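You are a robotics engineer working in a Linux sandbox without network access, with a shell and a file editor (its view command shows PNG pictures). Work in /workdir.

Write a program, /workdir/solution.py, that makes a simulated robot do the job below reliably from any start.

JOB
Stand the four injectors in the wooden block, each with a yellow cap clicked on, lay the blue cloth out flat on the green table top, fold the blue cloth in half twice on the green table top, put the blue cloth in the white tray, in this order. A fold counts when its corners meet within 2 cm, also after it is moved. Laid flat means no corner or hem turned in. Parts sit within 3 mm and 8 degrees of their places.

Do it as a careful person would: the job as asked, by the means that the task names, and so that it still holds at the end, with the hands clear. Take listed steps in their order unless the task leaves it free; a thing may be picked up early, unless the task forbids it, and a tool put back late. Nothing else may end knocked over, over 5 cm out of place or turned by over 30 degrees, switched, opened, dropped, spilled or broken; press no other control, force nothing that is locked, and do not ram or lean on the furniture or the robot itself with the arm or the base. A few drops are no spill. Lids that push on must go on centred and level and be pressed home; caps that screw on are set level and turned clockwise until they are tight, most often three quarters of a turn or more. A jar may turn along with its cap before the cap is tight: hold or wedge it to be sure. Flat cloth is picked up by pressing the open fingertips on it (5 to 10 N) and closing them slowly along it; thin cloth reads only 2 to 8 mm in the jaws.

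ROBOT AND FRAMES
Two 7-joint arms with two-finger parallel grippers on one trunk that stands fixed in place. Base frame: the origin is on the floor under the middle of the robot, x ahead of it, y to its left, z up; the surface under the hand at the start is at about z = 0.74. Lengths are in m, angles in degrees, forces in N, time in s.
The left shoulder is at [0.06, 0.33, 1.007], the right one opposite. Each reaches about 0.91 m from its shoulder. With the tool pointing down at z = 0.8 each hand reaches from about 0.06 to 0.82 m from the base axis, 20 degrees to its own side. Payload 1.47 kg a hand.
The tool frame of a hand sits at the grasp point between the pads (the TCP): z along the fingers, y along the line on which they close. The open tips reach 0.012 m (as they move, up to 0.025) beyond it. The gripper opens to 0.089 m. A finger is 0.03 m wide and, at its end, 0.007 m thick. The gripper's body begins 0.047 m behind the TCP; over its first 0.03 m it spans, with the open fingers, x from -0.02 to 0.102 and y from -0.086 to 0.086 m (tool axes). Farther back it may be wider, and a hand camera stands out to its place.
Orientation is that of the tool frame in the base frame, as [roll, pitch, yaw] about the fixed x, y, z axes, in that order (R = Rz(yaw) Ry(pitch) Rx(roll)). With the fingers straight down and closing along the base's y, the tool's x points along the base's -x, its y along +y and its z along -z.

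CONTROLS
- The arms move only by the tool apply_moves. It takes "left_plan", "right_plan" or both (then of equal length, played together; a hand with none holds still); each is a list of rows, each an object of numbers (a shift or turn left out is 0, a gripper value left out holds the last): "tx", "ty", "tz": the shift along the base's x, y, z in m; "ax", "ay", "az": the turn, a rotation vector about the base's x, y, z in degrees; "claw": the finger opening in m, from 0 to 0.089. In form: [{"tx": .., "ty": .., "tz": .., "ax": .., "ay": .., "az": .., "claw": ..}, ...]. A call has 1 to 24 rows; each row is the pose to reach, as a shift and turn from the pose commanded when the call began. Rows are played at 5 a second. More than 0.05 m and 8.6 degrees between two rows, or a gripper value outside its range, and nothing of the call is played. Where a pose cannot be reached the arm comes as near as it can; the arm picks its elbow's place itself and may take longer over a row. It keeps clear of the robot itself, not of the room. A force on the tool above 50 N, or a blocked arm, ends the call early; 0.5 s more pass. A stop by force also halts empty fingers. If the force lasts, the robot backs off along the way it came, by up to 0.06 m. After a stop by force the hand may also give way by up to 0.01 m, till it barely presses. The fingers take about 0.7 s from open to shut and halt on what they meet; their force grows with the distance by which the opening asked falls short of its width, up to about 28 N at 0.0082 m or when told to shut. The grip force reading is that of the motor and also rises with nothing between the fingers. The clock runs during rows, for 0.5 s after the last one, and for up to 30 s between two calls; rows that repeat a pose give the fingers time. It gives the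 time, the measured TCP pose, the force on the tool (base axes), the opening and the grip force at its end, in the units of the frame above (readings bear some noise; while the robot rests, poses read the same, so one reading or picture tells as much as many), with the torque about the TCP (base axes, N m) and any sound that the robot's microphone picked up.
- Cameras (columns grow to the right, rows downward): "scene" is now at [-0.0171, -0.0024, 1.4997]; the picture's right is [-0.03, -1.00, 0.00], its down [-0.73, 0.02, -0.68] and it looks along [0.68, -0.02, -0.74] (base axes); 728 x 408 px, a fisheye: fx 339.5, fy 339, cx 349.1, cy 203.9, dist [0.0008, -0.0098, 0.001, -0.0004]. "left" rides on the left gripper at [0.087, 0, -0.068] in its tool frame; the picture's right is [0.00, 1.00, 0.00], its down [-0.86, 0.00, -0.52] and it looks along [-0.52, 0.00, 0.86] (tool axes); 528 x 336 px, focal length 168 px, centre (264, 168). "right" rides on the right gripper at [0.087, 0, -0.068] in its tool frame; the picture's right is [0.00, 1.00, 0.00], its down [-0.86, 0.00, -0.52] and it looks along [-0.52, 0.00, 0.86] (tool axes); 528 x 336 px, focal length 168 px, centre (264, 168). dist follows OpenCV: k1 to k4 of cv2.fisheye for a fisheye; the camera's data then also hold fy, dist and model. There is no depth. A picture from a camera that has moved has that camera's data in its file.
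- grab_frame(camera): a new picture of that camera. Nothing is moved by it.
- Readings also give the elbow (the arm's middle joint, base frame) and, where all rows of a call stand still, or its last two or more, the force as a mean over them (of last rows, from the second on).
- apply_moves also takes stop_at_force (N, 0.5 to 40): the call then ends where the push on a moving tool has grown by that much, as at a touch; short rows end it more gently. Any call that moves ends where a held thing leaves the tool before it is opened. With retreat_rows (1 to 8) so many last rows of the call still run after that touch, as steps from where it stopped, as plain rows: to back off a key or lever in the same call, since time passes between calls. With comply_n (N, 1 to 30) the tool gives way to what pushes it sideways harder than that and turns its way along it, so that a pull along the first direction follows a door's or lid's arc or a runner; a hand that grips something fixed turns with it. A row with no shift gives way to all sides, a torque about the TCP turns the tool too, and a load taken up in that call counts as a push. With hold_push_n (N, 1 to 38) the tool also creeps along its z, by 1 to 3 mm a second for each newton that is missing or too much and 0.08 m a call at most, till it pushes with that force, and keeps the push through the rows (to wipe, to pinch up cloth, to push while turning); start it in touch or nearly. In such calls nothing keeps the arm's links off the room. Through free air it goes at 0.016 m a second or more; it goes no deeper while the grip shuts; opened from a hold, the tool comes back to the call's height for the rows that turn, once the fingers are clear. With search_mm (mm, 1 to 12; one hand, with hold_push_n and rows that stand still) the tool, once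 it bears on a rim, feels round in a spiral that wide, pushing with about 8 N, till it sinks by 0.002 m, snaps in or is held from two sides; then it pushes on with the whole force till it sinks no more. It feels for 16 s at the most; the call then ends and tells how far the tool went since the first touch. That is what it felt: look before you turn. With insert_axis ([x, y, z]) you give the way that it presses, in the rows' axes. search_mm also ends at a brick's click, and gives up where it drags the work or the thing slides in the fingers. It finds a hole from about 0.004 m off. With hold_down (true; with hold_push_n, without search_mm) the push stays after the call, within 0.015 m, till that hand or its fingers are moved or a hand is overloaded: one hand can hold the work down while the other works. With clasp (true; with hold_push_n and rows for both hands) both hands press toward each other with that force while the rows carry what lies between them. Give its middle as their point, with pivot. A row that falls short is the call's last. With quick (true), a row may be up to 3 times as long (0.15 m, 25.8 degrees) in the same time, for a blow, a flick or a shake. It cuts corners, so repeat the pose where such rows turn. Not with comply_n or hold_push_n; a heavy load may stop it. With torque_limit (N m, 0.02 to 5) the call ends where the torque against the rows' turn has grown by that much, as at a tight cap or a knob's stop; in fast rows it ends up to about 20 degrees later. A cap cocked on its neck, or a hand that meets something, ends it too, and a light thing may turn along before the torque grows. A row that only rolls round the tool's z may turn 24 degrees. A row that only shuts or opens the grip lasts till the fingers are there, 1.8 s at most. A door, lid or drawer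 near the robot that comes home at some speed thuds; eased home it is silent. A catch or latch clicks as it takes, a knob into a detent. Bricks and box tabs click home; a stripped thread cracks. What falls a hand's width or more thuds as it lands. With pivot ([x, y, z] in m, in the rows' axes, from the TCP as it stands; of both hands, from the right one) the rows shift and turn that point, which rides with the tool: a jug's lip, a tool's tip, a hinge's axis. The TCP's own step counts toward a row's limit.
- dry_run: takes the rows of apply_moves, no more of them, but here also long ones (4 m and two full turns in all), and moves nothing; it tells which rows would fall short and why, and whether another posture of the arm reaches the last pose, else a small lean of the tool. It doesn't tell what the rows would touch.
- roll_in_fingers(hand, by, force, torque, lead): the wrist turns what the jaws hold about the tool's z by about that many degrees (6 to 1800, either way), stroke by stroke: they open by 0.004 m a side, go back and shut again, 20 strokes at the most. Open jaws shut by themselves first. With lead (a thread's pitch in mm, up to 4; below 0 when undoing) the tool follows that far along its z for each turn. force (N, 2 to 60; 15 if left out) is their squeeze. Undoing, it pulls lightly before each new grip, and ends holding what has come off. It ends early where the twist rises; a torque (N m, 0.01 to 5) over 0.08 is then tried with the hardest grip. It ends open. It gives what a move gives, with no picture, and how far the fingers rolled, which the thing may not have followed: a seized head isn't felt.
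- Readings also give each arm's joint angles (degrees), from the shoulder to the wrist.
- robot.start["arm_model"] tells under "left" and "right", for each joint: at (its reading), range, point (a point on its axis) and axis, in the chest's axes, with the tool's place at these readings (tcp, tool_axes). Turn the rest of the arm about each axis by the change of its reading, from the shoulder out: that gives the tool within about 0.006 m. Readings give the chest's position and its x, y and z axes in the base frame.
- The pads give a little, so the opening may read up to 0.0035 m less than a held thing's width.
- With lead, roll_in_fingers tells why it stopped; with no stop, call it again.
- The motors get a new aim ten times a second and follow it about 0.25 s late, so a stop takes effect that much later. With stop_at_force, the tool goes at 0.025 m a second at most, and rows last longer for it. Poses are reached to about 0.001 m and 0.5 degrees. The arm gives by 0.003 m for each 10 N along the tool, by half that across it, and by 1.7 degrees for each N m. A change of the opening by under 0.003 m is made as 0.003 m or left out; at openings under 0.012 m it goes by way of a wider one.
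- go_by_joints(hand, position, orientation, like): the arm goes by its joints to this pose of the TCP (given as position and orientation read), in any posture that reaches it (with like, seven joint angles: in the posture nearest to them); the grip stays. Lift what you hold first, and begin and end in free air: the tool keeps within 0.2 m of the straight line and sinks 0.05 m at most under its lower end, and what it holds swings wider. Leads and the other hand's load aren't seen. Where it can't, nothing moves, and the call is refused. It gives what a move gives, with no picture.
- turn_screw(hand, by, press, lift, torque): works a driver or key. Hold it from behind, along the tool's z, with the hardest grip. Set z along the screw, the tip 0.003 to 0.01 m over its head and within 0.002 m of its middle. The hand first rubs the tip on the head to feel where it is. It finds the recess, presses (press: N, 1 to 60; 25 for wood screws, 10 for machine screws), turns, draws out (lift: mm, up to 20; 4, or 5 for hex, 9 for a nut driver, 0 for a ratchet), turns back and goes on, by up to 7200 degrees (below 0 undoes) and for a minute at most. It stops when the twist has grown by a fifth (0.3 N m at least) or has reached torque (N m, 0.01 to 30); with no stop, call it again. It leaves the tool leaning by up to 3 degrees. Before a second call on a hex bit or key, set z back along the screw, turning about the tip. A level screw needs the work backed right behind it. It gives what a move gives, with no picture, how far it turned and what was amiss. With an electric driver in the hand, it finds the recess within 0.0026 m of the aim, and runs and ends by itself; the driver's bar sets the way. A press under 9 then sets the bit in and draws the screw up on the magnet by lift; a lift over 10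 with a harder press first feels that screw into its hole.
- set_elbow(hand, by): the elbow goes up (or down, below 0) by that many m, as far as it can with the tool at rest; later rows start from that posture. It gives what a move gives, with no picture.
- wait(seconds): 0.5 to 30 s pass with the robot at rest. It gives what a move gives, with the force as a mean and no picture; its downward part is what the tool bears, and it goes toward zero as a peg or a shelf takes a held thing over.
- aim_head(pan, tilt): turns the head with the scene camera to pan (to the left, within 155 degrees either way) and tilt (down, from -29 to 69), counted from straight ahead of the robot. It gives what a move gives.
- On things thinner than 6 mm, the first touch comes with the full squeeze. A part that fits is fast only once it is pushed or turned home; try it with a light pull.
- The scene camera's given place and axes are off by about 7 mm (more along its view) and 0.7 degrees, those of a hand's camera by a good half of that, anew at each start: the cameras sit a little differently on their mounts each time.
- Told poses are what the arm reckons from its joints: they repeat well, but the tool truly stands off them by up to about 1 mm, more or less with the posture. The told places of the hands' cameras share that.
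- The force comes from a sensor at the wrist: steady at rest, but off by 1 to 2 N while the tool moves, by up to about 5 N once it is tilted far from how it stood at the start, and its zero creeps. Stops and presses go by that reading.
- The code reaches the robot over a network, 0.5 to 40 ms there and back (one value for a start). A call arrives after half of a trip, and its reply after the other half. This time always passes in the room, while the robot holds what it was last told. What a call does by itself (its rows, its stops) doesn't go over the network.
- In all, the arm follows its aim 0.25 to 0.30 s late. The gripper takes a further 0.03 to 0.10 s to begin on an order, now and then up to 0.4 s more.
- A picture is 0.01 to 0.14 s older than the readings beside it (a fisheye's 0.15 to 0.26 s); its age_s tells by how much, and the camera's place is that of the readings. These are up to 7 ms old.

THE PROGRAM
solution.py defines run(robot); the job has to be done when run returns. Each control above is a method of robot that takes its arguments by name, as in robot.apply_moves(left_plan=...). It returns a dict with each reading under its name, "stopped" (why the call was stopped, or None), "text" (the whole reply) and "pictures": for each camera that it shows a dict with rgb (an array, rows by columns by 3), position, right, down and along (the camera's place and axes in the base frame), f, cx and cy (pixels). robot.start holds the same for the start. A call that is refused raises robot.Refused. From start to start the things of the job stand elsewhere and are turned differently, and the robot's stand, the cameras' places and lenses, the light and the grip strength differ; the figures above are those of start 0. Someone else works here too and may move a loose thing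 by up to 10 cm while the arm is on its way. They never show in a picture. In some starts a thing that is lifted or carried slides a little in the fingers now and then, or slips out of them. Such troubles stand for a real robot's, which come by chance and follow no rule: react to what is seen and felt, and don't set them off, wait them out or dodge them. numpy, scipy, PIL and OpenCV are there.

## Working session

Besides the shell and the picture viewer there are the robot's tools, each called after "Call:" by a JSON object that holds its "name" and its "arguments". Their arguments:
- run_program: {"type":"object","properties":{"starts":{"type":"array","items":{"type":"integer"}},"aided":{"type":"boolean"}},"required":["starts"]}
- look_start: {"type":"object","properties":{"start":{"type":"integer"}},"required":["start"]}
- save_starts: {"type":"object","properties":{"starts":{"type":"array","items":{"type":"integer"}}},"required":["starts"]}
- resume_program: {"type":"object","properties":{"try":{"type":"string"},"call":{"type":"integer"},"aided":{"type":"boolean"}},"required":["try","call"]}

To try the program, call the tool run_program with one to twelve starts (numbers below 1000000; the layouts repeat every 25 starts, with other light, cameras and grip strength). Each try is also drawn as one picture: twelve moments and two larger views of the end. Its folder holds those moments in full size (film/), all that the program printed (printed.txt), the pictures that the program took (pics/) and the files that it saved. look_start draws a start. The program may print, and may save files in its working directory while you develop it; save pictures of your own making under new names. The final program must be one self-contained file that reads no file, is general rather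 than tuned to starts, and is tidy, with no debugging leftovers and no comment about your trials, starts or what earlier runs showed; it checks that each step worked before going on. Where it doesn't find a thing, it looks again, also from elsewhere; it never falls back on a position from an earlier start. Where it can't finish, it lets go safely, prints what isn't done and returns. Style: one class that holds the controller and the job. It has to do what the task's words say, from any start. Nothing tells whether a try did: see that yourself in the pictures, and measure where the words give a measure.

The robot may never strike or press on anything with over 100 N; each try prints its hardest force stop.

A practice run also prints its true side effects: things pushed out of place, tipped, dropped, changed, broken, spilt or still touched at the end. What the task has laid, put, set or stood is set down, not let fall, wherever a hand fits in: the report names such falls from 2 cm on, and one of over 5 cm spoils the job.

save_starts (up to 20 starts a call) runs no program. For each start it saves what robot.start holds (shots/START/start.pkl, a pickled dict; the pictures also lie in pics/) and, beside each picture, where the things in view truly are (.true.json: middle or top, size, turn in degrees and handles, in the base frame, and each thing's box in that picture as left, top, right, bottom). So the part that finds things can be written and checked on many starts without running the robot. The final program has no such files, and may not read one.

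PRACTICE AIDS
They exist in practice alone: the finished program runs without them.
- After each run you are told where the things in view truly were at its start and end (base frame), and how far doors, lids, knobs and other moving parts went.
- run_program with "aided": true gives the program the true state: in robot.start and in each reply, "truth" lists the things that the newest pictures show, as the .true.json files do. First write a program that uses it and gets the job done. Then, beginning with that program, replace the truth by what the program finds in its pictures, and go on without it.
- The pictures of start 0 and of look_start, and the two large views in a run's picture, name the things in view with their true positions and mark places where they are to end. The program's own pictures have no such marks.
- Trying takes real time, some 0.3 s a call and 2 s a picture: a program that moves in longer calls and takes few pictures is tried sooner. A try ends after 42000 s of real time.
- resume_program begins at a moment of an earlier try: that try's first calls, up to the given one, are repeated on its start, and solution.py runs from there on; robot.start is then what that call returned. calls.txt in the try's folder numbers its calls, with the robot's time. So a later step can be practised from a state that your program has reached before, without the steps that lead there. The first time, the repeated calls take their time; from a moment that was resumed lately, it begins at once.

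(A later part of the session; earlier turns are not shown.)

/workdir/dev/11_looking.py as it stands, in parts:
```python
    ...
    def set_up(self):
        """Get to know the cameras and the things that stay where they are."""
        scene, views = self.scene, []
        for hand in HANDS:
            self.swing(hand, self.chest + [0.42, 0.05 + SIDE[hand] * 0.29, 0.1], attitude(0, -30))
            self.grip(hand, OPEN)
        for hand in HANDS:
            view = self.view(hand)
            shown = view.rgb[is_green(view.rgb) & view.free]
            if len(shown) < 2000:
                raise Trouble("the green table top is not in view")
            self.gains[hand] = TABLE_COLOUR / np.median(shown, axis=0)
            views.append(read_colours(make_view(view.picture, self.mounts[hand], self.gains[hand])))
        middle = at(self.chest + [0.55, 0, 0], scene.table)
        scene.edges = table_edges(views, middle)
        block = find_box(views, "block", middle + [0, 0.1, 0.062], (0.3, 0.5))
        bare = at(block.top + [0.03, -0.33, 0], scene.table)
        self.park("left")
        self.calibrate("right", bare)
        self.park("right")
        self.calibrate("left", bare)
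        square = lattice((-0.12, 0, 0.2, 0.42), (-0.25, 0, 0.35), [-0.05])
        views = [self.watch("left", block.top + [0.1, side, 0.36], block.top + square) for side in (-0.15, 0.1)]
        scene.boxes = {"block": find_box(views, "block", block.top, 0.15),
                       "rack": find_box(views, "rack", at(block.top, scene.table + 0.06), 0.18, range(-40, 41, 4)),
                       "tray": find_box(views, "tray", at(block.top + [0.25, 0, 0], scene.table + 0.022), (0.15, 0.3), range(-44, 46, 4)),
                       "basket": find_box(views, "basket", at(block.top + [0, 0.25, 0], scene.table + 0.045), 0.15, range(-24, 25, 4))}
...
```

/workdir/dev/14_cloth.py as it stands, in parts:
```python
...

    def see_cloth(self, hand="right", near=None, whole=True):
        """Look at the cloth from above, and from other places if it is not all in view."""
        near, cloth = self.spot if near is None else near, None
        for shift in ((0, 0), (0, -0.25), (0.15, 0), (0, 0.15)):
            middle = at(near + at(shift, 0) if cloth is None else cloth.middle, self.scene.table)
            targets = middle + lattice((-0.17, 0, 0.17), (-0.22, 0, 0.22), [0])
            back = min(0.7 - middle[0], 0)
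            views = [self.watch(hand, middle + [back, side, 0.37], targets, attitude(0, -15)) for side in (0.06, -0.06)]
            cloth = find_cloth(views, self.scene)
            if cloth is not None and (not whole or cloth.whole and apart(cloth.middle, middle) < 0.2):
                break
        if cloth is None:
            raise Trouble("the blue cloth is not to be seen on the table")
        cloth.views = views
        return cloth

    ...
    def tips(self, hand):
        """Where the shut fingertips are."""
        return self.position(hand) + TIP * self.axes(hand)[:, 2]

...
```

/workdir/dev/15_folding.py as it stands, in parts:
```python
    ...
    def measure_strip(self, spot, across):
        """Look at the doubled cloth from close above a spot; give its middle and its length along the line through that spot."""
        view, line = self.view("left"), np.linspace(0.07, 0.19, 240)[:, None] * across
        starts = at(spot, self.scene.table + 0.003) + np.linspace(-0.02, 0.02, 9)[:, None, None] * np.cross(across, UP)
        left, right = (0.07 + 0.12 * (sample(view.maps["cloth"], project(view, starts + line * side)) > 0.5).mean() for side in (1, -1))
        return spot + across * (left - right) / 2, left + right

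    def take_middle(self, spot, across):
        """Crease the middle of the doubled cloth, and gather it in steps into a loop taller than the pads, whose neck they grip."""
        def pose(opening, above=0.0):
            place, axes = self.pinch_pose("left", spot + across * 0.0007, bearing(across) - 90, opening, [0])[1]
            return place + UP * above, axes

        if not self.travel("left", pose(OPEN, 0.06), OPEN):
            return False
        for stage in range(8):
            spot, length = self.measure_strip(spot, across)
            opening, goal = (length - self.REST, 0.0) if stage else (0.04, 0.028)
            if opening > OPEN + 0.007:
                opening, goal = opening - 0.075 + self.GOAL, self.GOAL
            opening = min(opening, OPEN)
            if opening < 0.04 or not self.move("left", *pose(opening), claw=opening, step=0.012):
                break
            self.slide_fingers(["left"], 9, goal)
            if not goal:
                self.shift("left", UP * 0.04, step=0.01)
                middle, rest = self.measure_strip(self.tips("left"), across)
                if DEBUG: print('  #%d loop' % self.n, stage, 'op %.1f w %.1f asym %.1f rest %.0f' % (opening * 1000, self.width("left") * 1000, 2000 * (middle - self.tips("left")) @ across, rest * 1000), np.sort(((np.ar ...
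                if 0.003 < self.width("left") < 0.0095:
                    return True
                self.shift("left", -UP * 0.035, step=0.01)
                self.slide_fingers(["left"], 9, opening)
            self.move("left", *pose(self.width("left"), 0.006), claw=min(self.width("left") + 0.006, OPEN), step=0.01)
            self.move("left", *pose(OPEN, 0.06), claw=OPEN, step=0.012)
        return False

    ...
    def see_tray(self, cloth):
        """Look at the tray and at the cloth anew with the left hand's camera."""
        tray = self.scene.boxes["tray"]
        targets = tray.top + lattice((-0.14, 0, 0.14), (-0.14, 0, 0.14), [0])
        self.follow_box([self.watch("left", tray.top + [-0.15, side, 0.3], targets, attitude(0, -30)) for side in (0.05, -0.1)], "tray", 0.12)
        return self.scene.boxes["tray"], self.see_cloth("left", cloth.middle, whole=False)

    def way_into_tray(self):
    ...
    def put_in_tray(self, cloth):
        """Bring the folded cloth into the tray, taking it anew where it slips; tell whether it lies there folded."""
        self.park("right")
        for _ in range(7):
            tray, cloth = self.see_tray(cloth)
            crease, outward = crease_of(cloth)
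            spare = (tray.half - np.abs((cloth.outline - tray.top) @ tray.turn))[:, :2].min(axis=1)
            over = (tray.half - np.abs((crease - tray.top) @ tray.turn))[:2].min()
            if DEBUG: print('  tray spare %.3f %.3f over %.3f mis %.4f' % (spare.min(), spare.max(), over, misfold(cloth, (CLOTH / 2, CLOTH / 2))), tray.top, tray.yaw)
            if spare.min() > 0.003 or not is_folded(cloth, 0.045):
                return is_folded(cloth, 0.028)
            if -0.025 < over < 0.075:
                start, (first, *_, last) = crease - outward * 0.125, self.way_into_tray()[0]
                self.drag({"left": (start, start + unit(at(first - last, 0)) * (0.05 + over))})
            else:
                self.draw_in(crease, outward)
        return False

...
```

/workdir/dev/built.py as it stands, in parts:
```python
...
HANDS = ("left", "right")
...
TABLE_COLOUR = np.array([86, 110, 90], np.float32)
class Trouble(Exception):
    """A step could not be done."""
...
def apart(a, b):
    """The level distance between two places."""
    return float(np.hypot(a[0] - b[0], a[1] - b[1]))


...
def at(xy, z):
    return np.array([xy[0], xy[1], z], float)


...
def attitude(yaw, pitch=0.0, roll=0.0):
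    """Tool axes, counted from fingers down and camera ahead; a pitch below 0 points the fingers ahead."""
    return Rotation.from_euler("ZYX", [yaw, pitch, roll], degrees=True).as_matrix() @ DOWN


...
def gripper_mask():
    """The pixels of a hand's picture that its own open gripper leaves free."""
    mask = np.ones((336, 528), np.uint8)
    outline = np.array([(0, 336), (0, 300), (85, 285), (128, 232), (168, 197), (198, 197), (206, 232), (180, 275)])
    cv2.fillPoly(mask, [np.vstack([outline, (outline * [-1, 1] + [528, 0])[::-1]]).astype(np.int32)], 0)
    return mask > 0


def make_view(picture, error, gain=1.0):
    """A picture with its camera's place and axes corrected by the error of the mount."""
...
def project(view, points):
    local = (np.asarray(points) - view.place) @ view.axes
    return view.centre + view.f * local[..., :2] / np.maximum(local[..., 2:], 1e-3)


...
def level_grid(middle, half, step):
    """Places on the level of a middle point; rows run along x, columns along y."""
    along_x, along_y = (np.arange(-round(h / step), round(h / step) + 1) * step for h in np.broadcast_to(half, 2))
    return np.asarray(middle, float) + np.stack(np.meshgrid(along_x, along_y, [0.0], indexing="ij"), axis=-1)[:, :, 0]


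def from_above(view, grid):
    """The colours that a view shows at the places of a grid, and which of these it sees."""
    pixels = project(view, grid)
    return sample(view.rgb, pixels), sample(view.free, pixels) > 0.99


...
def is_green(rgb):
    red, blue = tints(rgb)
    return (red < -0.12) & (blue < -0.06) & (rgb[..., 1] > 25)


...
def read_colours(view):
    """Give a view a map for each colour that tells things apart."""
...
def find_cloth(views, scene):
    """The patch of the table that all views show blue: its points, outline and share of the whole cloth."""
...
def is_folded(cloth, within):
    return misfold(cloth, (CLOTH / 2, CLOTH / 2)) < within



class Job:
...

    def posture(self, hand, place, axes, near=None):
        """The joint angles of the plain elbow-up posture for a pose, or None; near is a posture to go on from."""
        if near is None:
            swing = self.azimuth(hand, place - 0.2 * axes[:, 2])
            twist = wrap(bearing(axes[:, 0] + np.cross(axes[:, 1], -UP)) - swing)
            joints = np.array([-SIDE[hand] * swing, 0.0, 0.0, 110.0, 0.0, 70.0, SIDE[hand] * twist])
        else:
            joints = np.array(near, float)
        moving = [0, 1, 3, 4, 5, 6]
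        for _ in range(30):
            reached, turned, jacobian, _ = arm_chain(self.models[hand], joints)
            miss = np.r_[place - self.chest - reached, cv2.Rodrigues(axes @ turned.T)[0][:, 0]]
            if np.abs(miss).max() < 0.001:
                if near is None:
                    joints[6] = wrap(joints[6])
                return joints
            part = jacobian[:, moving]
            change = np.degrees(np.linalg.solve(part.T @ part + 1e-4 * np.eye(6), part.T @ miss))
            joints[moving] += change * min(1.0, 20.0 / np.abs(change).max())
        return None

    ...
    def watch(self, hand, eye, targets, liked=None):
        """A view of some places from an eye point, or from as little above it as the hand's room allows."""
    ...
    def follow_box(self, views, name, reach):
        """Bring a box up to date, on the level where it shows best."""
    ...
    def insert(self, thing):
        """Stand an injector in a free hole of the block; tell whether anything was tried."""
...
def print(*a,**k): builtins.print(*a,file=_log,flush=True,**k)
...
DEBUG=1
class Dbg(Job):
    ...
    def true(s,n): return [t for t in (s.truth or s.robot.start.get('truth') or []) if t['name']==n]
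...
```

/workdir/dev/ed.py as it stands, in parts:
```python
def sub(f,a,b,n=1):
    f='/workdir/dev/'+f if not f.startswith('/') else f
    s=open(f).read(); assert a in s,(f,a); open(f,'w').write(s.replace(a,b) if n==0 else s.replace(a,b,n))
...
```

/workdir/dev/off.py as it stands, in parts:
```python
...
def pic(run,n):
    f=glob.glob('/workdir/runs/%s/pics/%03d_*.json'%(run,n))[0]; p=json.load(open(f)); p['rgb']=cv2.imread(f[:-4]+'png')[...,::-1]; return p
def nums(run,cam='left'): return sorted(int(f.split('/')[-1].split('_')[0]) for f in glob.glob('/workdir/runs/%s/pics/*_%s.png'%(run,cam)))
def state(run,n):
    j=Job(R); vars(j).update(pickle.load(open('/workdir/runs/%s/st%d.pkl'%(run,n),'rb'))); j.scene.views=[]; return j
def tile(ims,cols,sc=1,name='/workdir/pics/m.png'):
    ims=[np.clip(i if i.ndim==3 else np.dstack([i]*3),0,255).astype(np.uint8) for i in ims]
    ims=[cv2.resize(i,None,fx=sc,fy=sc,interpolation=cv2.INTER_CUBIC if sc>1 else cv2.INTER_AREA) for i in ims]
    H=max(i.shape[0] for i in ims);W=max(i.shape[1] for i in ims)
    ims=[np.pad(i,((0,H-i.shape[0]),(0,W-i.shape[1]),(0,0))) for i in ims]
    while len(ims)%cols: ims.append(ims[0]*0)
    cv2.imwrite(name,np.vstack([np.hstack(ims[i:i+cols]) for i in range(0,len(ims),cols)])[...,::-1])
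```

```bash
cd /workdir && cat > /tmp/t.py <<'EOF'
exec(open('/workdir/dev/off.py').read())
import os
seen=set(); out=[]
for d in sorted(glob.glob('/workdir/runs/*_start*'))[::-1]:
    run=d.split('/')[-1]; s=run.split('start')[1]
    if s in seen or not os.path.exists(d+'/log.txt') or 'cal left' not in open(d+'/log.txt').read() or int(run[:3])<20: continue
    if not nums(run) or len(nums(run))<3: continue
    seen.add(s)
    for cam in HANDS:
        p=pic(run,nums(run,cam)[1]); rgb=p['rgb'].astype(np.float32); fr=gripper_mask()
        g0=TABLE_COLOUR/np.median(rgb[is_green(rgb)&fr],axis=0)
        v=make_view(p,np.zeros(6)); c,sn=from_above(v,level_grid([0.65,-0.05,0.74],0.2,0.005)); g1=TABLE_COLOUR/np.median(c[sn],axis=0)
        m=is_green(rgb*g1)&fr; g2=TABLE_COLOUR/np.median(rgb[m],axis=0)
        t=lambda g:np.array([np.log(g[0]/g[1]),np.log(g[2]/g[1]),np.log(g[1])])
        out.append((np.abs(t(g2)-t(g0))[:2].max(),run,cam,int(m.sum()),t(g0),t(g1)-t(g2),t(g2)-t(g0)))
print(len(seen), np.abs([o[5] for o in out]).max(0), np.median([o[6] for o in out],axis=0),min(o[3] for o in out))
for o in sorted(out,key=lambda o:o[0])[-5:]: print('%.2f'%o[0],*o[1:])
EOF
python3 /tmp/t.py
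```

```text
77 [0.048 0.025 0.069] [0. 0. 0.] 28884
0.02 038_start105 left 36242 [-0.075  0.087 -0.241] [-0.004  0.001 -0.024] [-0.022 -0.002  0.022]
0.02 070_start187 right 50549 [-0.018  0.108  0.116] [-0.03   0.003 -0.027] [-0.023 -0.024  0.01 ]
0.03 038_start106 right 52668 [-0.062  0.105  0.147] [-0.012 -0.001 -0.012] [-0.029  0.007 -0.021]
0.05 109_start209 right 49695 [-0.083  0.127  0.168] [-0.02   0.003 -0.025] [-0.051 -0.004 -0.011]
0.31 109_start209 left 40820 [ 0.127 -0.058  0.894] [-0.009 -0.001 -0.043] [-0.309  0.212 -0.768]
```

```bash
cd /workdir && python3 - <<'EOF'
import sys; sys.path.insert(0,'dev')
from ed import *
sub('11_looking.py','''        for hand in HANDS:
            view = self.view(hand)
            shown = view.rgb[is_green(view.rgb) & view.free]
            if len(shown) < 2000:
                raise Trouble("the green table top is not in view")
''','''        middle = at(self.chest + [0.55, 0, 0], scene.table)
        for hand in HANDS:
            view = self.view(hand)
            ahead, seen = from_above(view, level_grid(middle + [0.1, -0.05, 0], 0.2, 0.005))
            shown = view.rgb[is_green(view.rgb * TABLE_COLOUR / np.median(ahead[seen], axis=0)) & view.free]
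''')
sub('11_looking.py','''        middle = at(self.chest + [0.55, 0, 0], scene.table)
        scene.edges''','''        scene.edges''')
EOF
cat dev/ed.py; grep -B1 mis1 runs/109_start213/log.txt | cut -c1-200; cat > /tmp/t.py <<'EOF'
exec(open('/workdir/dev/off.py').read())
ims=[]
for s in (200,203,208,213):
    run='109_start%d'%s
    l=[x for x in open('/workdir/runs/'+run+'/log.txt') if 'CLOTH' in x][-1]; j=state(run,int(l.split()[0][1:]))
    import re
    K=np.array([eval(x) for x in re.findall(r'\([-\d,]+\)',l)])/1000+j.spot
    for n in nums(run)[-2:]:
        v=make_view(pic(run,n),j.mounts['left'],j.gains['left']); c=project(v,K.mean(0)+[0.02,0.02,0]); 
        i=cv2.resize(cv2.getRectSubPix(v.rgb,(120,100),tuple(map(float,c))),None,fx=3,fy=3,interpolation=cv2.INTER_CUBIC)*1.3
        for k in K: cv2.circle(i,tuple(((project(v,k)-c+[60,50])*3).astype(int).tolist()),2,(255,0,0),-1)
        ims.append(i)
tile(ims,4)
EOF
python3 /tmp/t.py
```

```text
def sub(f,a,b,n=1):
    f='/workdir/dev/'+f if not f.startswith('/') else f
    s=open(f).read(); assert a in s,(f,a); open(f,'w').write(s.replace(a,b) if n==0 else s.replace(a,b,n))
def cut(f,a,b,new):
    f='/workdir/dev/'+f
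    s=open(f).read(); i=s.index(a); k=s.index(b,i+1) if b else len(s); open(f,'w').write(s[:i]+new+s[k:])
#449 1012s CLOTH 0.531 0.5 0.753 S318 (-126,-157,3) (-121,155,4) (-126,161,4) (-124,-156,1)
  mis1 0.0060
```

View /workdir/pics/m.png

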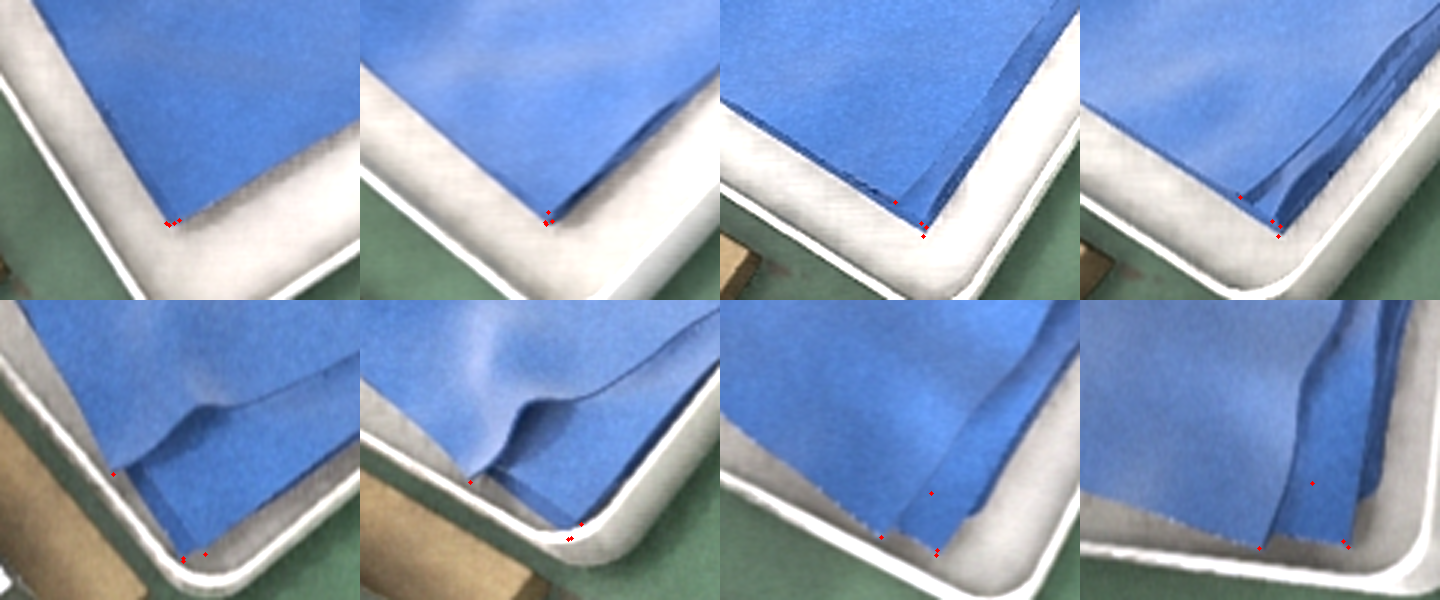

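```bash
cd /workdir && grep -B2 -A3 'tray spare' runs/109_start204/log.txt | cut -c1-200 | tail -8; cat > /tmp/t.py <<'EOF'
exec(open('/workdir/dev/off.py').read())
run='109_start204'
L=open('/workdir/runs/'+run+'/log.txt').read().split('\n'); i=[k for k,l in enumerate(L) if 'mis 0.11' in l][0]; n=int(L[i-1].split()[0][1:])
calls=[l.split() for l in open('/workdir/runs/'+run+'/calls.txt')]; k=sum(1 for c in calls[:n] if c[-1]=='grab_frame')
al=sorted(set(nums(run)+nums(run,'right')))[1:]; j=state(run,n); print(al[k-2:k])
views=[read_colours(make_view(pic(run,m),j.mounts['left'],j.gains['left'])) for m in al[k-2:k]]
c=find_cloth(views,j.scene); ims=[]
for v in views:
    im=v.rgb.copy()
    for p in project(v,c.outline): cv2.circle(im,tuple(p.astype(int).tolist()),0,(255,255,0))
    ims.append(im); print(v.place)
tile(ims,2)
EOF
python3 /tmp/t.py
```

```text
#282 608s CLOTH 0.267 0.26 0.762 S17 (-130,-35,2) (-130,-46,4) (-128,-45,5) (-125,-30,1)
  tray spare -0.286 -0.126 over -0.185 mis 0.0060 [0.8396 0.3746 0.762 ] 0.06773619619967536
  #287 pinch {'left': (array([-0.06 ,  0.049,  0.011]), 0, 0.0067)}
#305 653s CLOTH 0.138 0.25 0.771 S12 (151,296,7) (148,287,8) (148,289,10) (157,294,5)
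  tray spare 0.020 0.116 over 0.027 mis 0.1120 [0.8394 0.3745 0.762 ] 0.08315691438459474
#324 688s CLOTH 0.214 0.25 0.771 S12 (151,296,7) (148,287,8) (148,289,10) (157,294,5)
  flat 0.1608 [543. 446. 309. 454.] (8.3, 9)
  #330 pinch {'left': (array([0.19 , 0.325, 0.014]), 0, 0.0095)}
[347, 351]
[0.54  0.112 1.12 ]
[ 0.539 -0.008  1.118]
```

View /workdir/pics/m.png

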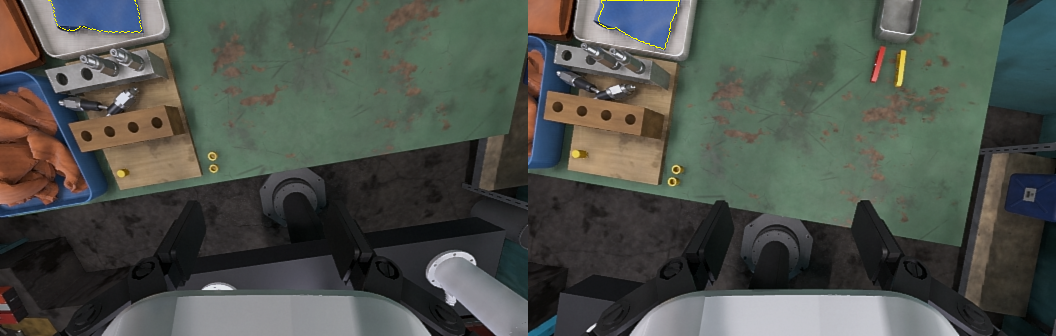

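```bash
cd /workdir && python3 - <<'EOF'
import sys; sys.path.insert(0,'dev')
from ed import *
sub('14_cloth.py','near=None, whole=True):','near=None):')
sub('14_cloth.py','(not whole or cloth.whole and apart(cloth.middle, middle) < 0.2)','cloth.whole and apart(cloth.middle, middle) < 0.2')
sub('15_folding.py','''        self.follow_box([self.watch("left", tray.top + [-0.15, side, 0.3], targets, attitude(0, -30)) for side in (0.05, -0.1)], "tray", 0.12)
        return self.scene.boxes["tray"], self.see_cloth("left", cloth.middle, whole=False)
''','''        views = [self.watch("left", tray.top + [-0.15, side, 0.3], targets, attitude(0, -30)) for side in (0.05, -0.1)]
        self.follow_box(views, "tray", 0.12)
        return self.scene.boxes["tray"], self.see_cloth("left", (find_cloth(views, self.scene) or cloth).middle)
''')
sub('15_folding.py','length - self.REST','length - 0.205')
sub('15_folding.py','opening - 0.075 + self.GOAL, self.GOAL','opening - 0.037, 0.038')
sub('15_folding.py','''                middle, rest = self.measure_strip(self.tips("left"), across)
''','''                if DEBUG: middle, rest = self.measure_strip(self.tips("left"), across)
''')
sub('15_folding.py',''', np.sort(((np.array(self.true('blue cloth')[0]['own_corners']) - self.tips("left")) @ across * 1000).round()))''',')')
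sub('15_folding.py','return is_folded(cloth, 0.028)','return is_folded(cloth, 0.017)')
EOF
cat dev/12_handling.py dev/13_injectors.py
```

```text
    # ------------------------------------------------------------------ handling

    def plan(self, thing, goals, scene=None):
        """The best way for the left hand to take a thing and bring it to one of the goals, or None."""
        room, local, ways = obstacles(scene or self.scene, thing), hold_attitudes(), holds(thing.kind)
        ends = [thing] + goals
        axes = np.array([frame_of(end.axis) @ local for end in ends])
        costs = np.array([attitude_costs(turned, self.azimuth("left", end.place)) + end.cost for end, turned in zip(ends, axes)])
        for place, turned in self.failed:
            if np.linalg.norm(place - thing.place) < 0.01:
                costs[0] += 1.5 * np.exp(-((axes[0] - turned) ** 2).sum(axis=(-1, -2)) / 0.3)
        pairs = costs[0][None, :, None] + costs[1:, None]

        @lru_cache(maxsize=None)
        def judge(index, turn, lean):
            turned = axes[index, turn, lean]
            cost = hold_costs(room, ends[index], turned, ways, self.least_room)
            if not np.isfinite(cost).any():
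                return cost
            effort = strain(self.posture("left", *hold_pose(ends[index], turned, ways[0])))
            return cost + (effort ** 2 if effort < 1.15 else np.inf)

        best, extras = None, np.array([hold.cost for hold in ways])
        for flat in np.argsort(pairs, axis=None)[:np.isfinite(pairs).sum()]:
            goal, turn, turn_there, lean = map(int, np.unravel_index(flat, pairs.shape))
            if (best and pairs.flat[flat] > best.cost - 0.25) or judge.cache_info().misses > 3000:
                break
            if np.isfinite(judge(0, turn, lean)).any():
                total = pairs.flat[flat] + extras + judge(0, turn, lean) + judge(goal + 1, turn_there, lean)
                if total.min() < (best.cost if best else np.inf):
                    hold = ways[np.argmin(total)]
                    best = Record(cost=total.min(), thing=thing, hold=hold, goal=goals[goal], axes=axes[0, turn, lean],
                                  axes_there=axes[goal + 1, turn_there, lean])
        return best

    def failures(self, thing):
        """How often a hold on a thing has failed where it is now."""
        return sum(np.linalg.norm(place - thing.place) < 0.01 for place, _ in self.failed)

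    def creep(self, goal, force, step=0.005):
        """Move the left hand to a place until it meets something; tell how far short it stopped."""
        self.move("left", goal, step=step, stop_at_force=force)
        return float(np.linalg.norm(self.position("left") - goal))

    def back_off(self, opening):
        """Open the left hand's fingers and draw them out along themselves."""
        self.grip("left", opening)
        self.shift("left", -0.04 * self.axes("left")[:, 2], step=0.015)

    def holding(self, plan):
        return abs(self.width("left") - plan.hold.width) < (0.006 if plan.thing.kind == "cap" else 0.0035)

    def take(self, plan):
        """Take the planned hold and lift the thing free; tell whether it is in the hand."""
        thing, hold = plan.thing, plan.hold
        place, axes = hold_pose(thing, plan.axes, hold)
        self.failed.append((thing.place, axes))
        if not self.travel("left", (place - 0.04 * axes[:, 2], axes), hold.opening):
            return False
        if thing.seat[0] == "loose":
            view = self.view("left")
            prepare(view, self.scene)
            for other in self.scene.things:
                if other is not thing:
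                    claim([view], other)
            found = fit_outline([view], thing, on_its_level, 3)
            if DEBUG and (found.misfit > 0.35 or apart(found.place, thing.place) > 0.005): print('  hover', found.place - thing.place, 'mis %.2f' % found.misfit, found.sound)
            off = found.place - thing.place
            gone = found.seen and found.misfit > 0.5 or np.linalg.norm(off - 0.65 * (off @ thing.axis) * thing.axis) > 0.007
            if gone and self.failures(thing) < 2:
                return False
        if self.creep(place, 6) > 0.003:
            if DEBUG: print('  blocked', self.position("left") - place)
            self.back_off(hold.opening)
            return False
        self.grip("left", 0.0)
        skin = skin_of(thing)
        plan.skin = (skin - place) @ axes
        if self.holding(plan):
            room, body = obstacles(self.scene, thing), placed(gripper_points(hold.width), [(place, axes)])[0]
            rack = self.scene.boxes["rack"]
            away = rack.turn[:, 0] * np.sign((thing.place - rack.top) @ rack.turn[:, 0])

            def snugness(way):
                offsets = [way * 0.01, way * 0.02] + [way * 0.02 + UP * rise for rise in (0.01, 0.02, 0.03, 0.04)]
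                return -min(clearance(room, np.array([np.vstack([body, skin]) + offset for offset in offsets])).min(), 0.002)

            upright = thing.kind == "injector" and thing.axis[2] > 0.95
            slides = (away, thing.axis * np.sign(thing.axis @ away + 1e-9)) if thing.kind == "injector" else (away,)
            ways = [UP] if upright else [UP, -axes[:, 2], *(unit(way + part * UP) for way in slides for part in (0.3, 0.08))]
            out = place + 0.02 * min(ways, key=snugness)
            if self.follow({"left": [out, out + UP * (0.035 if upright else 0.005)]}, step=0.005, stop_at_force=15) and self.holding(plan):
                self.failed.pop()
                return True
            if self.holding(plan):
                self.creep(place, 6)
        if DEBUG: print('  no hold', self.width("left"), self.state["stopped"])
        self.back_off(hold.opening)
        return False

    def bring(self, plan, above):
        """Carry the held thing to a little above its goal."""
        place, axes = hold_pose(plan.goal, plan.axes_there, plan.hold)
        self.travel("left", (place + UP * above, axes), held=plan)
        return self.holding(plan) and np.linalg.norm(self.position("left") - place - UP * above) < 0.005

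    def set_down(self, plan):
        """Put the held thing on the table at its goal."""
        if self.bring(plan, 0.02) or self.holding(plan):
            self.creep(hold_pose(plan.goal, plan.axes_there, plan.hold)[0], 4, 0.004)
        self.back_off(min(plan.hold.opening + 0.004, OPEN))

    def free_spot(self, thing):
        """A roomy place on the bare table within easy reach of the left hand."""
        scene, board = self.scene, self.scene.boxes["board"]
        spots = at(board.top, scene.table + 0.01) + lattice(np.arange(-0.09, 0.2, 0.015), np.arange(-0.405, -0.15, 0.015), [0])
        size = 0.045 if thing.kind == "injector" else 0.01
        room = np.min([box_distance(box, spots) for box in (*scene.boxes.values(), *scene.heaps)], axis=0) - 0.03
        for other in scene.things:
            if other is not thing:
                room = np.minimum(room, thing_distance(other, spots))
        brink = np.maximum(0.16 - inside_by(scene.edges, spots), 0)
        stained = evidence(scene.views, "injector", spots[:, None] + lattice((-0.025, 0, 0.025), (-0.025, 0, 0.025), [-0.01]))[0].mean(axis=1)
        reach = np.linalg.norm((spots - self.chest - self.models["left"].point[0])[:, :2], axis=1)
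        score = np.minimum(room - size, 0.04) - 0.25 * brink - 0.03 * stained - 0.6 * np.maximum(np.abs(reach - 0.52) - 0.12, 0)
        return spots[np.argmax(score - 0.02 * np.linalg.norm(spots - thing.place, axis=1))]

    def resting_goals(self, thing, rise):
        """Ways for a thing to be set on a free spot with its axis rising by this angle; best it lies across the arm."""
        spot, goals = self.free_spot(thing), []
        drops = (0.0003,) if thing.kind == "injector" else (0.0003, 0.003)
        for turn, drop in product(range(0, 360, 30) if abs(rise) < 90 else [0], drops):
            axis = heading(self.azimuth("left", spot) + turn) * np.cos(np.radians(rise)) + UP * np.sin(np.radians(rise))
            goals.append(make_thing(thing.kind, at(spot, self.scene.table + depth_below(thing.kind, axis[2]) + drop), axis))
            goals[-1].cost = 100 * drop + (0.6 * abs(abs(wrap(turn)) - 90) / 90 if abs(rise) < 45 else 0)
        return goals

    def slide(self, name, by):
        """Take the block, or the wall of the laundry basket, between the fingers and slide it."""
        box, options = self.scene.boxes[name], []
        room = obstacles(self.scene, box)
        if name == "block":
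            spots, yaws, opening, shut = box.top + np.outer((0, 0.023, -0.023, 0.046, -0.046, 0.07, -0.07), box.turn[:, 1]), (-90, 90), 0.066, 0.0
        else:
            wall = box.top - box.turn[:, 1] * (box.half[1] - 0.003)
            spots, yaws, opening, shut = wall + np.outer((0, 0.02, -0.02, 0.04, -0.04, 0.06, -0.06), box.turn[:, 0]), (0,), 0.018, 0.013
        for spot, yaw, roll in product(spots, yaws, (0, 10, -10)):
            axes = attitude(box.yaw + yaw, 0, roll)
            pose = (spot - UP * 0.011 - axes[:, 2] * tip_reach(opening), axes)
            free = clearance(room, placed(gripper_points(opening), [(pose[0] + UP * rise, axes) for rise in (0, 0.02, 0.04)])).min()
            effort = max(strain(self.posture("left", pose[0] + part * by, axes)) for part in (0, 1))
            options.append((effort ** 2 + 10 * apart(spot, spots[0]) + abs(roll) / 20 - 300 * min(free, 0.004), free, pose))
        _, free, (place, axes) = min(options, key=lambda option: option[0])
        if DEBUG: print('  slide', name, by, free, place)
        if free < 0 or not self.travel("left", (place + UP * 0.05, axes), opening):
            return False
        reached = self.creep(place, 8) < 0.004
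        if reached:
            self.grip("left", shut)
            start = self.position("left")
            self.creep(start + by, 22)
            done = (self.position("left") - start) * [1, 1, 0]
            self.scene.boxes[name] = make_box(box.top + done, box.yaw, 2 * box.half)
            self.slid[name] = self.slid.get(name, 0) + done
        self.grip("left", opening)
        self.shift("left", UP * 0.05, step=0.015)
        return reached

    # ------------------------------------------------------------------ injectors and caps

    def in_the_open(self, thing):
        return min(box_distance(box, thing.place) for box in self.scene.boxes.values()) > 0.055

    def examine(self, thing):
        """Look at a loose thing from above and from a side; a cap on its side is looked at from both ends."""
        if thing.examined:
            return True
        if thing.kind == "injector":
            along = unit(thing.axis * [1, 1, 0]) if thing.axis[2] < 0.8 else unit((self.scene.boxes["block"].top - thing.place) * [-1, -1, 0])
            return self.look_closer(thing, [UP * 0.14 + along * 0.07, UP * 0.14 - along * 0.07])
        views = [self.watch("left", thing.place + UP * 0.11, thing.place + lattice((-0.02, 0.02), (-0.02, 0.02), [0]))]
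        if not self.refit(thing, views):
            return False
        for end in (1, -1):
            if abs(thing.axis[2]) < 0.5 and thing.sure < 0.25:
                ends = unit(thing.axis * np.sign(thing.axis @ (thing.place - self.chest))) * end
                views.append(self.watch("left", thing.place + UP * 0.11 + ends * 0.09, thing.place + lattice((-0.02, 0.02), (-0.02, 0.02), [0])))
                self.refit(thing, views)
        return True

    def lay_out(self, thing, scene=None):
        """A plan to set a loose thing on the bare table as it lies."""
        rise = 0 if thing.kind == "injector" or abs(thing.axis[2]) < 0.5 else 90 * np.sign(thing.axis[2])
        return self.plan(thing, self.resting_goals(thing, rise), scene)

    def turn_up(self, cap):
        """A plan to set a cap down so far turned that it tips from its top onto its side, or from there onto its rim."""
        if cap.kind == "cap" and cap.axis[2] < 0.5 and (cap.sure > 0.15 or self.in_the_open(cap)):
            return self.plan(cap, self.resting_goals(cap, 70 if cap.axis[2] > -0.5 else -20))
        return None

    def can_wait(self, thing):
        """Whether a thing can still be taken where it lies when the block is full and all is back in its place."""
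        scene = self.scene
        boxes = {name: make_box(box.top - self.slid.get(name, 0), box.yaw, 2 * box.half) for name, box in scene.boxes.items()}
        things = [other for other in scene.things if other.seat[0] == "loose"]
        things += [make_thing("injector", hole + UP * 0.005, UP) for hole in holes_of(boxes["block"])]
        self.least_room = ROOMY
        return self.in_the_open(thing) or self.lay_out(thing, Record(**{**vars(scene), "boxes": boxes, "things": things})) is not None

    def next_hole(self):
        """The injector to be, in the first free hole: filled in a row, the holes leave the hand one free side."""
        taken = [thing.seat[1] for thing in self.things("injector", "block")]
        return [make_thing("injector", hole + UP * 0.002, UP, ("block", index))
                for index, hole in enumerate(holes_of(self.scene.boxes["block"])) if index not in taken][:1]

    def move_out(self, thing):
        """Lay a thing out if it can be taken; tell whether anything was tried."""
        if self.examine(thing):
            plan = self.turn_up(thing) or self.lay_out(thing)
            if plan is None:
                return False
            if self.take(plan):
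                self.set_down(plan)
        return True

    def give_up_hold(self, plan):
        """Lay what the hand holds on the bare table again."""
        if not self.holding(plan):
            self.back_off(OPEN)
            return
        self.shift("left", UP * 0.05, step=0.015)
        local, room = frame_of(plan.goal.axis).T @ plan.axes_there, obstacles(self.scene, plan.thing)
        options = []
        for goal, turn in product(self.resting_goals(plan.thing, 90 if plan.thing.kind == "cap" else 0), range(0, 360, 15)):
            axes = frame_of(goal.axis) @ spin(UP * np.radians(turn)) @ local
            options.append((attitude_costs(axes, self.azimuth("left", goal.place)) + goal.cost, goal, axes))
        for cost, goal, axes in sorted(options, key=lambda option: option[0]):
            pose = hold_pose(goal, axes, plan.hold)
            if clearance(room, placed(gripper_points(plan.hold.opening), [pose]))[0] > -0.001 and strain(self.posture("left", *pose)) < 1.15:
                plan.goal, plan.axes_there = goal, axes
                break
        self.set_down(plan)

    def insert(self, thing):
        """Stand an injector in a free hole of the block; tell whether anything was tried."""
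        if thing.seat[0] == "loose" and not self.examine(thing):
            return True
        plan = self.plan(thing, self.next_hole())
        if plan is None or abs(plan.hold.along) > 0.027:
            return False
        if not self.take(plan):
            return True
        if self.bring(plan, 0.057) and self.sink(hold_pose(plan.goal, plan.axes_there, plan.hold)[0]):
            self.back_off(plan.hold.opening)
        else:
            self.give_up_hold(plan)
        return True

    def sink(self, seat):
        """Lower the held injector into its hole; circling the nozzle in the hole brings the loose block into line."""
        for force in (3, 5, 8, 12):
            self.creep(seat - UP * 0.012, force, 0.004)
            left = self.position("left")[2] - seat[2]
            if DEBUG: print('  sink', left, self.force("left"), self.width("left"))
            if left < 0.012:
                if left > 0.003:
                    self.creep(seat - UP * 0.004, 10, 0.003)
                return left > -0.009
            if left > 0.038 or self.width("left") < 0.015:
                return False
            centre = seat + UP * (max(left, 0.024) + 0.004)
            self.follow({"left": [centre] + [centre + heading(turn * 24) * (0.0072 - 0.0012 * turn / 42) for turn in range(42)] + [centre]})
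        return False

    def put_on(self, cap):
        """Put a standing cap on an injector that has none; tell whether anything was tried."""
        capped = [thing.seat for thing in self.things("cap", "block")]
        goals = [make_thing("cap", injector.place + UP * 0.042, UP, injector.seat)
                 for injector in self.things("injector", "block") if injector.seat not in capped]
        if not goals:
            return False
        if not self.examine(cap):
            return True
        plan = self.plan(cap, goals[:1]) if cap.axis[2] > 0.5 else None
        if plan is None:
            return self.move_out(cap)
        if not self.take(plan):
            return True
        seat, self.heard = hold_pose(plan.goal, plan.axes_there, plan.hold)[0], ""
        if self.bring(plan, 0.02):
            self.move("left", seat + UP * 0.015)
            self.creep(seat - UP * 0.006, 3, 0.002)
            if DEBUG: print('  cap touch', self.position("left") - seat)
            if self.position("left")[2] > seat[2] + 0.004:
                self.call("apply_moves", left_plan=[{}] * 3, hold_push_n=10, search_mm=4)
                if DEBUG: print('  cap search', self.position("left") - seat, self.force("left"))
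            if -0.0045 < self.position("left")[2] - seat[2] < 0.004 and self.holding(plan):
                top = plan.goal.place + (self.position("left") - seat) * [1, 1, 0] + UP * 0.007
                self.back_off(plan.hold.opening)
                self.press(top, plan.goal.seat)
                return True
        self.give_up_hold(plan)
        return True

    def press(self, top, seat):
        """Press a cap home with the shut fingertips, and listen for its click."""
        axes = attitude(self.scene.boxes["block"].yaw - 90)
        self.travel("left", (top + UP * (TIP + 0.012), axes), 0.0)
        self.creep(top + UP * (TIP - 0.006), 3, 0.002)
        rest = self.position("left")
        for force in (20, 38, 38):
            if "snap" not in self.heard and rest[2] > top[2] + TIP - 0.005:
                self.call("apply_moves", left_plan=[{}] * 9, hold_push_n=force)
        if DEBUG: print('  press', rest - top - UP * TIP, self.heard)
        if "snap" in self.heard:
            self.clicked.add(seat)
        self.shift("left", UP * 0.06, step=0.02)

    def make_room(self, thing):
        """Move a cap, the block or the laundry basket away from a thing that cannot be taken."""
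        boxes, caps = self.scene.boxes, [cap for cap in self.things("cap", "loose") if cap is not thing]
        board, block, basket = boxes["board"], boxes["block"], boxes["basket"]
        if any(self.move_out(cap) for cap in caps if thing_distance(thing, cap.place) < 0.045):
            return True
        away = -np.sign((thing.place - block.top) @ block.turn[:, 0]) * block.turn[:, 0]
        spare = 0.067 - (block.top - board.top) @ away
        if "basket" not in self.slid and box_distance(basket, thing.place) < (0.03 if spare > 0.015 else 0.07):
            if self.slide("basket", basket.turn[:, 1] * 0.04):
                return True
        if spare < 0.015 or box_distance(block, thing.place) > 0.09:
            return False
        sweep = make_box(block.top + away * spare / 2, block.yaw, 2 * block.half + [spare, 0, 0.012])
        if any(self.move_out(cap) for cap in caps if box_distance(sweep, cap.place) < 0.012):
            return True
        room = obstacles(self.scene, block, board, *self.things("injector", "block"), *self.things("cap", "block"))
        front = block.place + away * block.half[0] + lattice([0], np.linspace(-1, 1, 25) * block.half[1], (-0.018, -0.01, 0.02)) @ block.turn.T
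        way = 0.0
        while way < spare - 0.004 and clearance(room, front + away * (way + 0.005)) > 0.003:
            way += 0.005
        if way > 0.012 and self.slide("block", away * way):
            return True
        return "basket" not in self.slid and box_distance(basket, thing.place) < 0.07 and self.slide("basket", basket.turn[:, 1] * 0.04)

    def slide_back(self):
        """Put the block and the laundry basket back where they stood; tell whether one was moved."""
        moved = [name for name, by in list(self.slid.items()) if self.slide(name, -by)]
        for name in moved:
            del self.slid[name]
        return bool(moved)

    def next_step(self):
        """Do the next thing that brings the injectors and caps nearer their places; tell whether there was one."""
        caps, injectors = (sorted(self.things(kind, "loose"), key=self.failures) for kind in ("cap", "injector"))
        standing = [thing for thing in injectors if thing.axis[2] > 0.9]
        lying = [thing for thing in injectors if thing.axis[2] <= 0.9]
        urgent = [thing for thing in lying + caps if not self.can_wait(thing)]
        if len(urgent) == 1 and urgent[0].kind == "injector" and self.insert(urgent[0]):
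            return True
        for self.least_room in (ROOMY, TIGHT):
            if any(map(self.move_out, urgent)) or any(map(self.insert, standing + self.things("injector", "rack"))):
                return True
            if any(map(self.make_room, urgent + standing)) or any(map(self.move_out, standing)):
                return True
        if not urgent + standing and len(self.scene.things) == 8 and self.slide_back():
            return True
        for self.least_room in (ROOMY, TIGHT):
            if any(map(self.insert, lying)) or any(map(self.move_out, lying)) or any(map(self.make_room, lying)):
                return True
        for cap in self.things("cap", "block"):
            if cap.seat not in self.clicked:
                self.heard = ""
                self.press(cap.place + UP * 0.007, cap.seat)
                return True
        for self.least_room in (ROOMY, TIGHT):
            if len(self.things("injector", "block")) == 4 and (any(map(self.put_on, caps)) or any(map(self.make_room, caps))):
                return True
        return False

    def injectors_done(self):
        return (len(self.things("injector", "block")) == 4 and not self.slid
                and sum(cap.seat in self.clicked for cap in self.things("cap", "block")) == 4)

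    def stand_injectors(self):
        idle = 0
        for _ in range(50):
            self.survey()
            if self.injectors_done():
                return
            idle = 0 if self.next_step() else idle + 1
            if idle == 3:
                break
        raise Trouble("not all four injectors stand in the block with their caps clicked on")
```

```bash
cd /workdir && cat dev/05_planning.py; cat lg2.sh; ls dev/e*.py | tr '\n' ' '; grep -l stand_injectors dev/e*.py
```

```text
# ---------------------------------------------------------------------- room for the hand

def lattice(xs, ys, zs):
    return np.array(list(product(xs, ys, zs)), float)


@lru_cache(maxsize=None)
def gripper_points(opening):
    """Points on the fingers, body, camera and wrist of a hand, in tool axes."""
    profile = [(0, 7, 15), (4, 7, 15), (8, 7, 15), (13, 12, 15), (21, 12, 15), (29, 12, 15), (38, 13, 15),
               (45, 17, 14), (52, 26, 10), (58, 35, 9), (65, 45, 9), (80, 38, 9)]
    fingers = [(part * wide, side * (opening / 2 + out), tip_reach(opening) - back)
               for back, thick, wide in np.array(profile) / 1000 for side in (1, -1) for out in (0, thick)
               for part in (-1, -0.5, 0, 0.5, 1)]
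    ring = np.array([heading(angle) for angle in range(0, 360, 18)])
    square = ring / np.abs(ring).max(axis=1, keepdims=True)
    return np.vstack([fingers, lattice(np.linspace(-0.024, 0.026, 5), np.linspace(-0.051, 0.051, 9), [-0.047]),
                      *[square * [wide, 0.052, 0] - UP * back for wide, back in ((0.029, 0.065), (0.032, 0.085), (0.037, 0.12))],
                      *[ring * wide - UP * back for wide, back in ((0.05, 0.16), (0.05, 0.21), (0.065, 0.26), (0.065, 0.31))],
                      lattice([-0.06, -0.045], [-0.02, 0, 0.02], [-0.072, -0.093, -0.115]),
                      lattice([0.068, 0.083, 0.098], np.linspace(-0.022, 0.022, 4), [-0.058, -0.09]),
                      lattice([0.112], [-0.022, 0, 0.022], [-0.08])])


def obstacles(scene, *left_out):
    """What a hand must keep clear of: each with its distance function and its bounds."""
    boxes = {name: box for name, box in scene.boxes.items() if not any(box is other for other in left_out)}
    solid = [box for name, box in boxes.items() if name not in ("rack", "board", "tray")] + scene.heaps
    solid += tray_walls(boxes["tray"]) if "tray" in boxes else []
    solid += rack_parts(boxes["rack"]) if "rack" in boxes else []
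    if "board" in boxes:
        solid.append(make_box(boxes["board"].top - UP * 0.001, boxes["board"].yaw, SIZES["board"]))
    if "basket" in boxes:
        basket = boxes["basket"]
        solid += [make_box(basket.top + UP * high, basket.yaw, 2 * basket.half + [-2 * inset, -2 * inset, high])
                  for high, inset in ((0.045, 0.035), (0.11, 0.08))]
    things = [thing for thing in scene.things if not any(thing is other for other in left_out)]
    parts = [(box_distance, box, np.abs(box.turn) @ box.half) for box in solid]
    parts += [(thing_distance, thing, np.abs(thing.axis) * PROFILES[thing.kind].max() + 0.012) for thing in things]
    return Record(floor=scene.table - 0.001, parts=parts,
                  ceiling=max((shape.place[2] + bounds[2] for _, shape, bounds in parts), default=scene.table))


def clearance(room, points):
    """The least distance of each set of points from all obstacles, up to 0.02 m."""
    flat = points.reshape(-1, 3)
    least = np.minimum(flat[:, 2] - room.floor, 0.02)
    low_down = np.flatnonzero(flat[:, 2] < room.ceiling + 0.02)
    x, y, z = np.ascontiguousarray(flat[low_down].T)
    for distance, shape, bounds in room.parts:
        near = low_down[(z < shape.place[2] + bounds[2] + 0.02) & (np.abs(x - shape.place[0]) < bounds[0] + 0.02)
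                        & (np.abs(y - shape.place[1]) < bounds[1] + 0.02)]
        if len(near):
            least[near] = np.minimum(least[near], distance(shape, flat[near]))
    return least.reshape(points.shape[:-1]).min(axis=-1)


def placed(points, poses):
    return np.array([place + points @ axes.T for place, axes in poses])


def hold_attitudes():
    """Tool axes in a thing's frame, by turn about its axis: closing across it at each lean, then along it both ways."""
    across = [spin(np.radians([0, lean, 0])) @ DOWN for lean in range(-180, 180, 10)]
    along = [spin(np.radians([0, 94, 0])) @ spin(UP * np.radians(quarter)) for quarter in (90, -90)]
    return np.array([[spin(UP * np.radians(turn)) @ axes for axes in across + along] for turn in range(0, 360, 15)])


def holds(kind):
    """Ways to have a thing between the pads: across or endwise, where along it, how far aside, how deep, how wide."""
    asides = (0, 0.005, -0.005, 0.01, -0.01)
    if kind == "cap":
        spots = [(endwise, 0.0, aside, 0.014 if endwise else 0.017, 0.3 * endwise + abs(aside) * 25) for endwise in (0, 1) for aside in asides]
        spots += [(0, 0.0, side * aside, 0.017, cost) for side in (1, -1) for aside, cost in ((0.012, 1.2), (0.0135, 2.0))]
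        ways = product(spots, ((0.004, 0), (0.002, 0.1), (0.0005, 0.3)), ((0.012, 0), (0.006, 0.3)))
    else:
        across = [(0, along, 0, wide, cost) for along, wide, cost in
                  ((0.019, 0.025, 0), (0.012, 0.025, 0.05), (0.026, 0.025, 0.4), (0, 0.025, 0.3), (-0.02, 0.019, 0.5),
                   (0.033, 0.025, 1.5), (-0.029, 0.019, 1.5), (0.038, 0.025, 2.5), (-0.036, 0.019, 2.5))]
        ways = [*product(across, ((0.009, 0), (0.006, 0.15), (0.003, 0.5)), ((0.014, 0), (0.007, 0.3))),
                *product([(1, 0.0075, aside, 0.075, 0.9 + abs(aside) * 40) for aside in asides], [(-0.001, 0)], [(0.012, 0)])]
    return [Record(endwise=endwise, along=along, local=np.array([aside, 0, tip_reach(wide) - depth]), width=wide,
                   opening=round(wide + spare, 4), cost=one + two + three)
            for (endwise, along, aside, wide, one), (depth, two), (spare, three) in ways]


def hold_pose(thing, axes, hold):
    return thing.place + thing.axis * hold.along - axes @ hold.local, axes


def hold_costs(room, thing, axes, ways, least):
    """What each way of holding costs for want of room, with the hand there and on its way out."""
    endwise, slanted = abs(axes[:, 1] @ thing.axis) > 0.5, abs(axes[:, 2] @ thing.axis) > 0.3
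    free = np.array([hold.endwise == endwise and not (slanted and hold.along < -0.01) for hold in ways]) * 0.02
    turned = {opening: gripper_points(opening) @ axes.T for opening in {hold.opening for hold in ways}}
    bodies = np.array([hold_pose(thing, axes, hold)[0] + turned[hold.opening] for hold in ways])
    for back, rise in ((0, 0), (0.008, 0), (0.02, 0), (0.04, 0), (0.04, 0.015), (0.04, 0.03)):
        open_ways = free > least
        if open_ways.any():
            free[open_ways] = np.minimum(free[open_ways], clearance(room, bodies[open_ways] + (UP * rise - axes[:, 2] * back)))
    return np.where(free > least, 1 - np.minimum(free / 0.005, 1), np.inf)


def attitude_costs(axes, azimuth):
    """A first guess at how awkward tool axes are: tilted, rolled or twisted far from the arm's direction."""
    tilt = np.degrees(np.arccos(np.clip(-axes[..., 2, 2], -1, 1)))
    ahead = axes[..., 0] + np.cross(axes[..., 1], -UP)
    twist = np.abs(wrap(np.degrees(np.arctan2(ahead[..., 1], ahead[..., 0])) - azimuth))
    cost = 0.5 * (tilt / 45) ** 2 + 1.5 * np.abs(axes[..., 2, 1]) + twist / 900 + np.maximum(twist - 115, 0) / 60
    return np.where((tilt < 63) & (twist < 165), cost, np.inf)

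#!/bin/bash
# condensed log with surveys shown as differences
python3 - "$@" <<'PY'
import sys,re,glob
for d in sorted(glob.glob('/workdir/runs/'+sys.argv[1]+'*')):
    print('==',d.split('/')[-1]); prev=[]; lo,hi=(int(x) for x in (sys.argv[2:4] or (0,99999))); n=0
    for l in open(d+'/log.txt'):
        l=re.sub(r'array|np.float64','',l.rstrip()); l=re.sub(r' +',' ',l).replace('[ ','[').replace(' ]',']').replace('injector','inj')
        l=re.sub(r'(\.\d{4})\d+',r'\1',l)
        l=l.replace('; the commanded pose is now the measured one','').replace('apply_moves stopped in ','')
        if l.startswith(('cal','{')) or 'it sank and' in l or 'since the first touch' in l or l.endswith('can: row 1') or l.startswith(' elbow'): continue
        m=re.search(r'#(\d+)',l); n=int(m[1]) if m else n
        if re.match(r'#\d+ S\d',l):
            w=l.split(); cur=[]; out=[]
            for x in w[3:]:
                m=re.match(r'([ic])\((-?\d+),(-?\d+),(-?\d+)\)',x)
                if not m: out.append(x); continue
                p=(m[1],int(m[2]),int(m[3])); cur.append(p)
                if not any(q[0]==p[0] and abs(q[1]-p[1])+abs(q[2]-p[2])<9 for q in prev): out.append(x)
            prev=cur; l=' '.join(w[:3]+out)+' n%d'%len(cur)
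        if lo<=n<=hi: print(l[:200])
PY
dev/e1.py dev/e10.py dev/e11.py dev/e12.py dev/e13.py dev/e14.py dev/e15.py dev/e16.py dev/e17.py dev/e18.py dev/e19.py dev/e2.py dev/e20.py dev/e21.py dev/e22.py dev/e23.py dev/e24.py dev/e25.py dev/e26.py dev/e27.py dev/e28.py dev/e29.py dev/e3.py dev/e30.py dev/e31.py dev/e32.py dev/e33.py dev/e34.py dev/e35.py dev/e36.py dev/e37.py dev/e38.py dev/e39.py dev/e4.py dev/e40.py dev/e41.py dev/e42.py dev/e43.py dev/e5.py dev/e6.py dev/e7.py dev/e8.py dev/e9.py dev/ecommon.py dev/ed.py dev/e13.py
```

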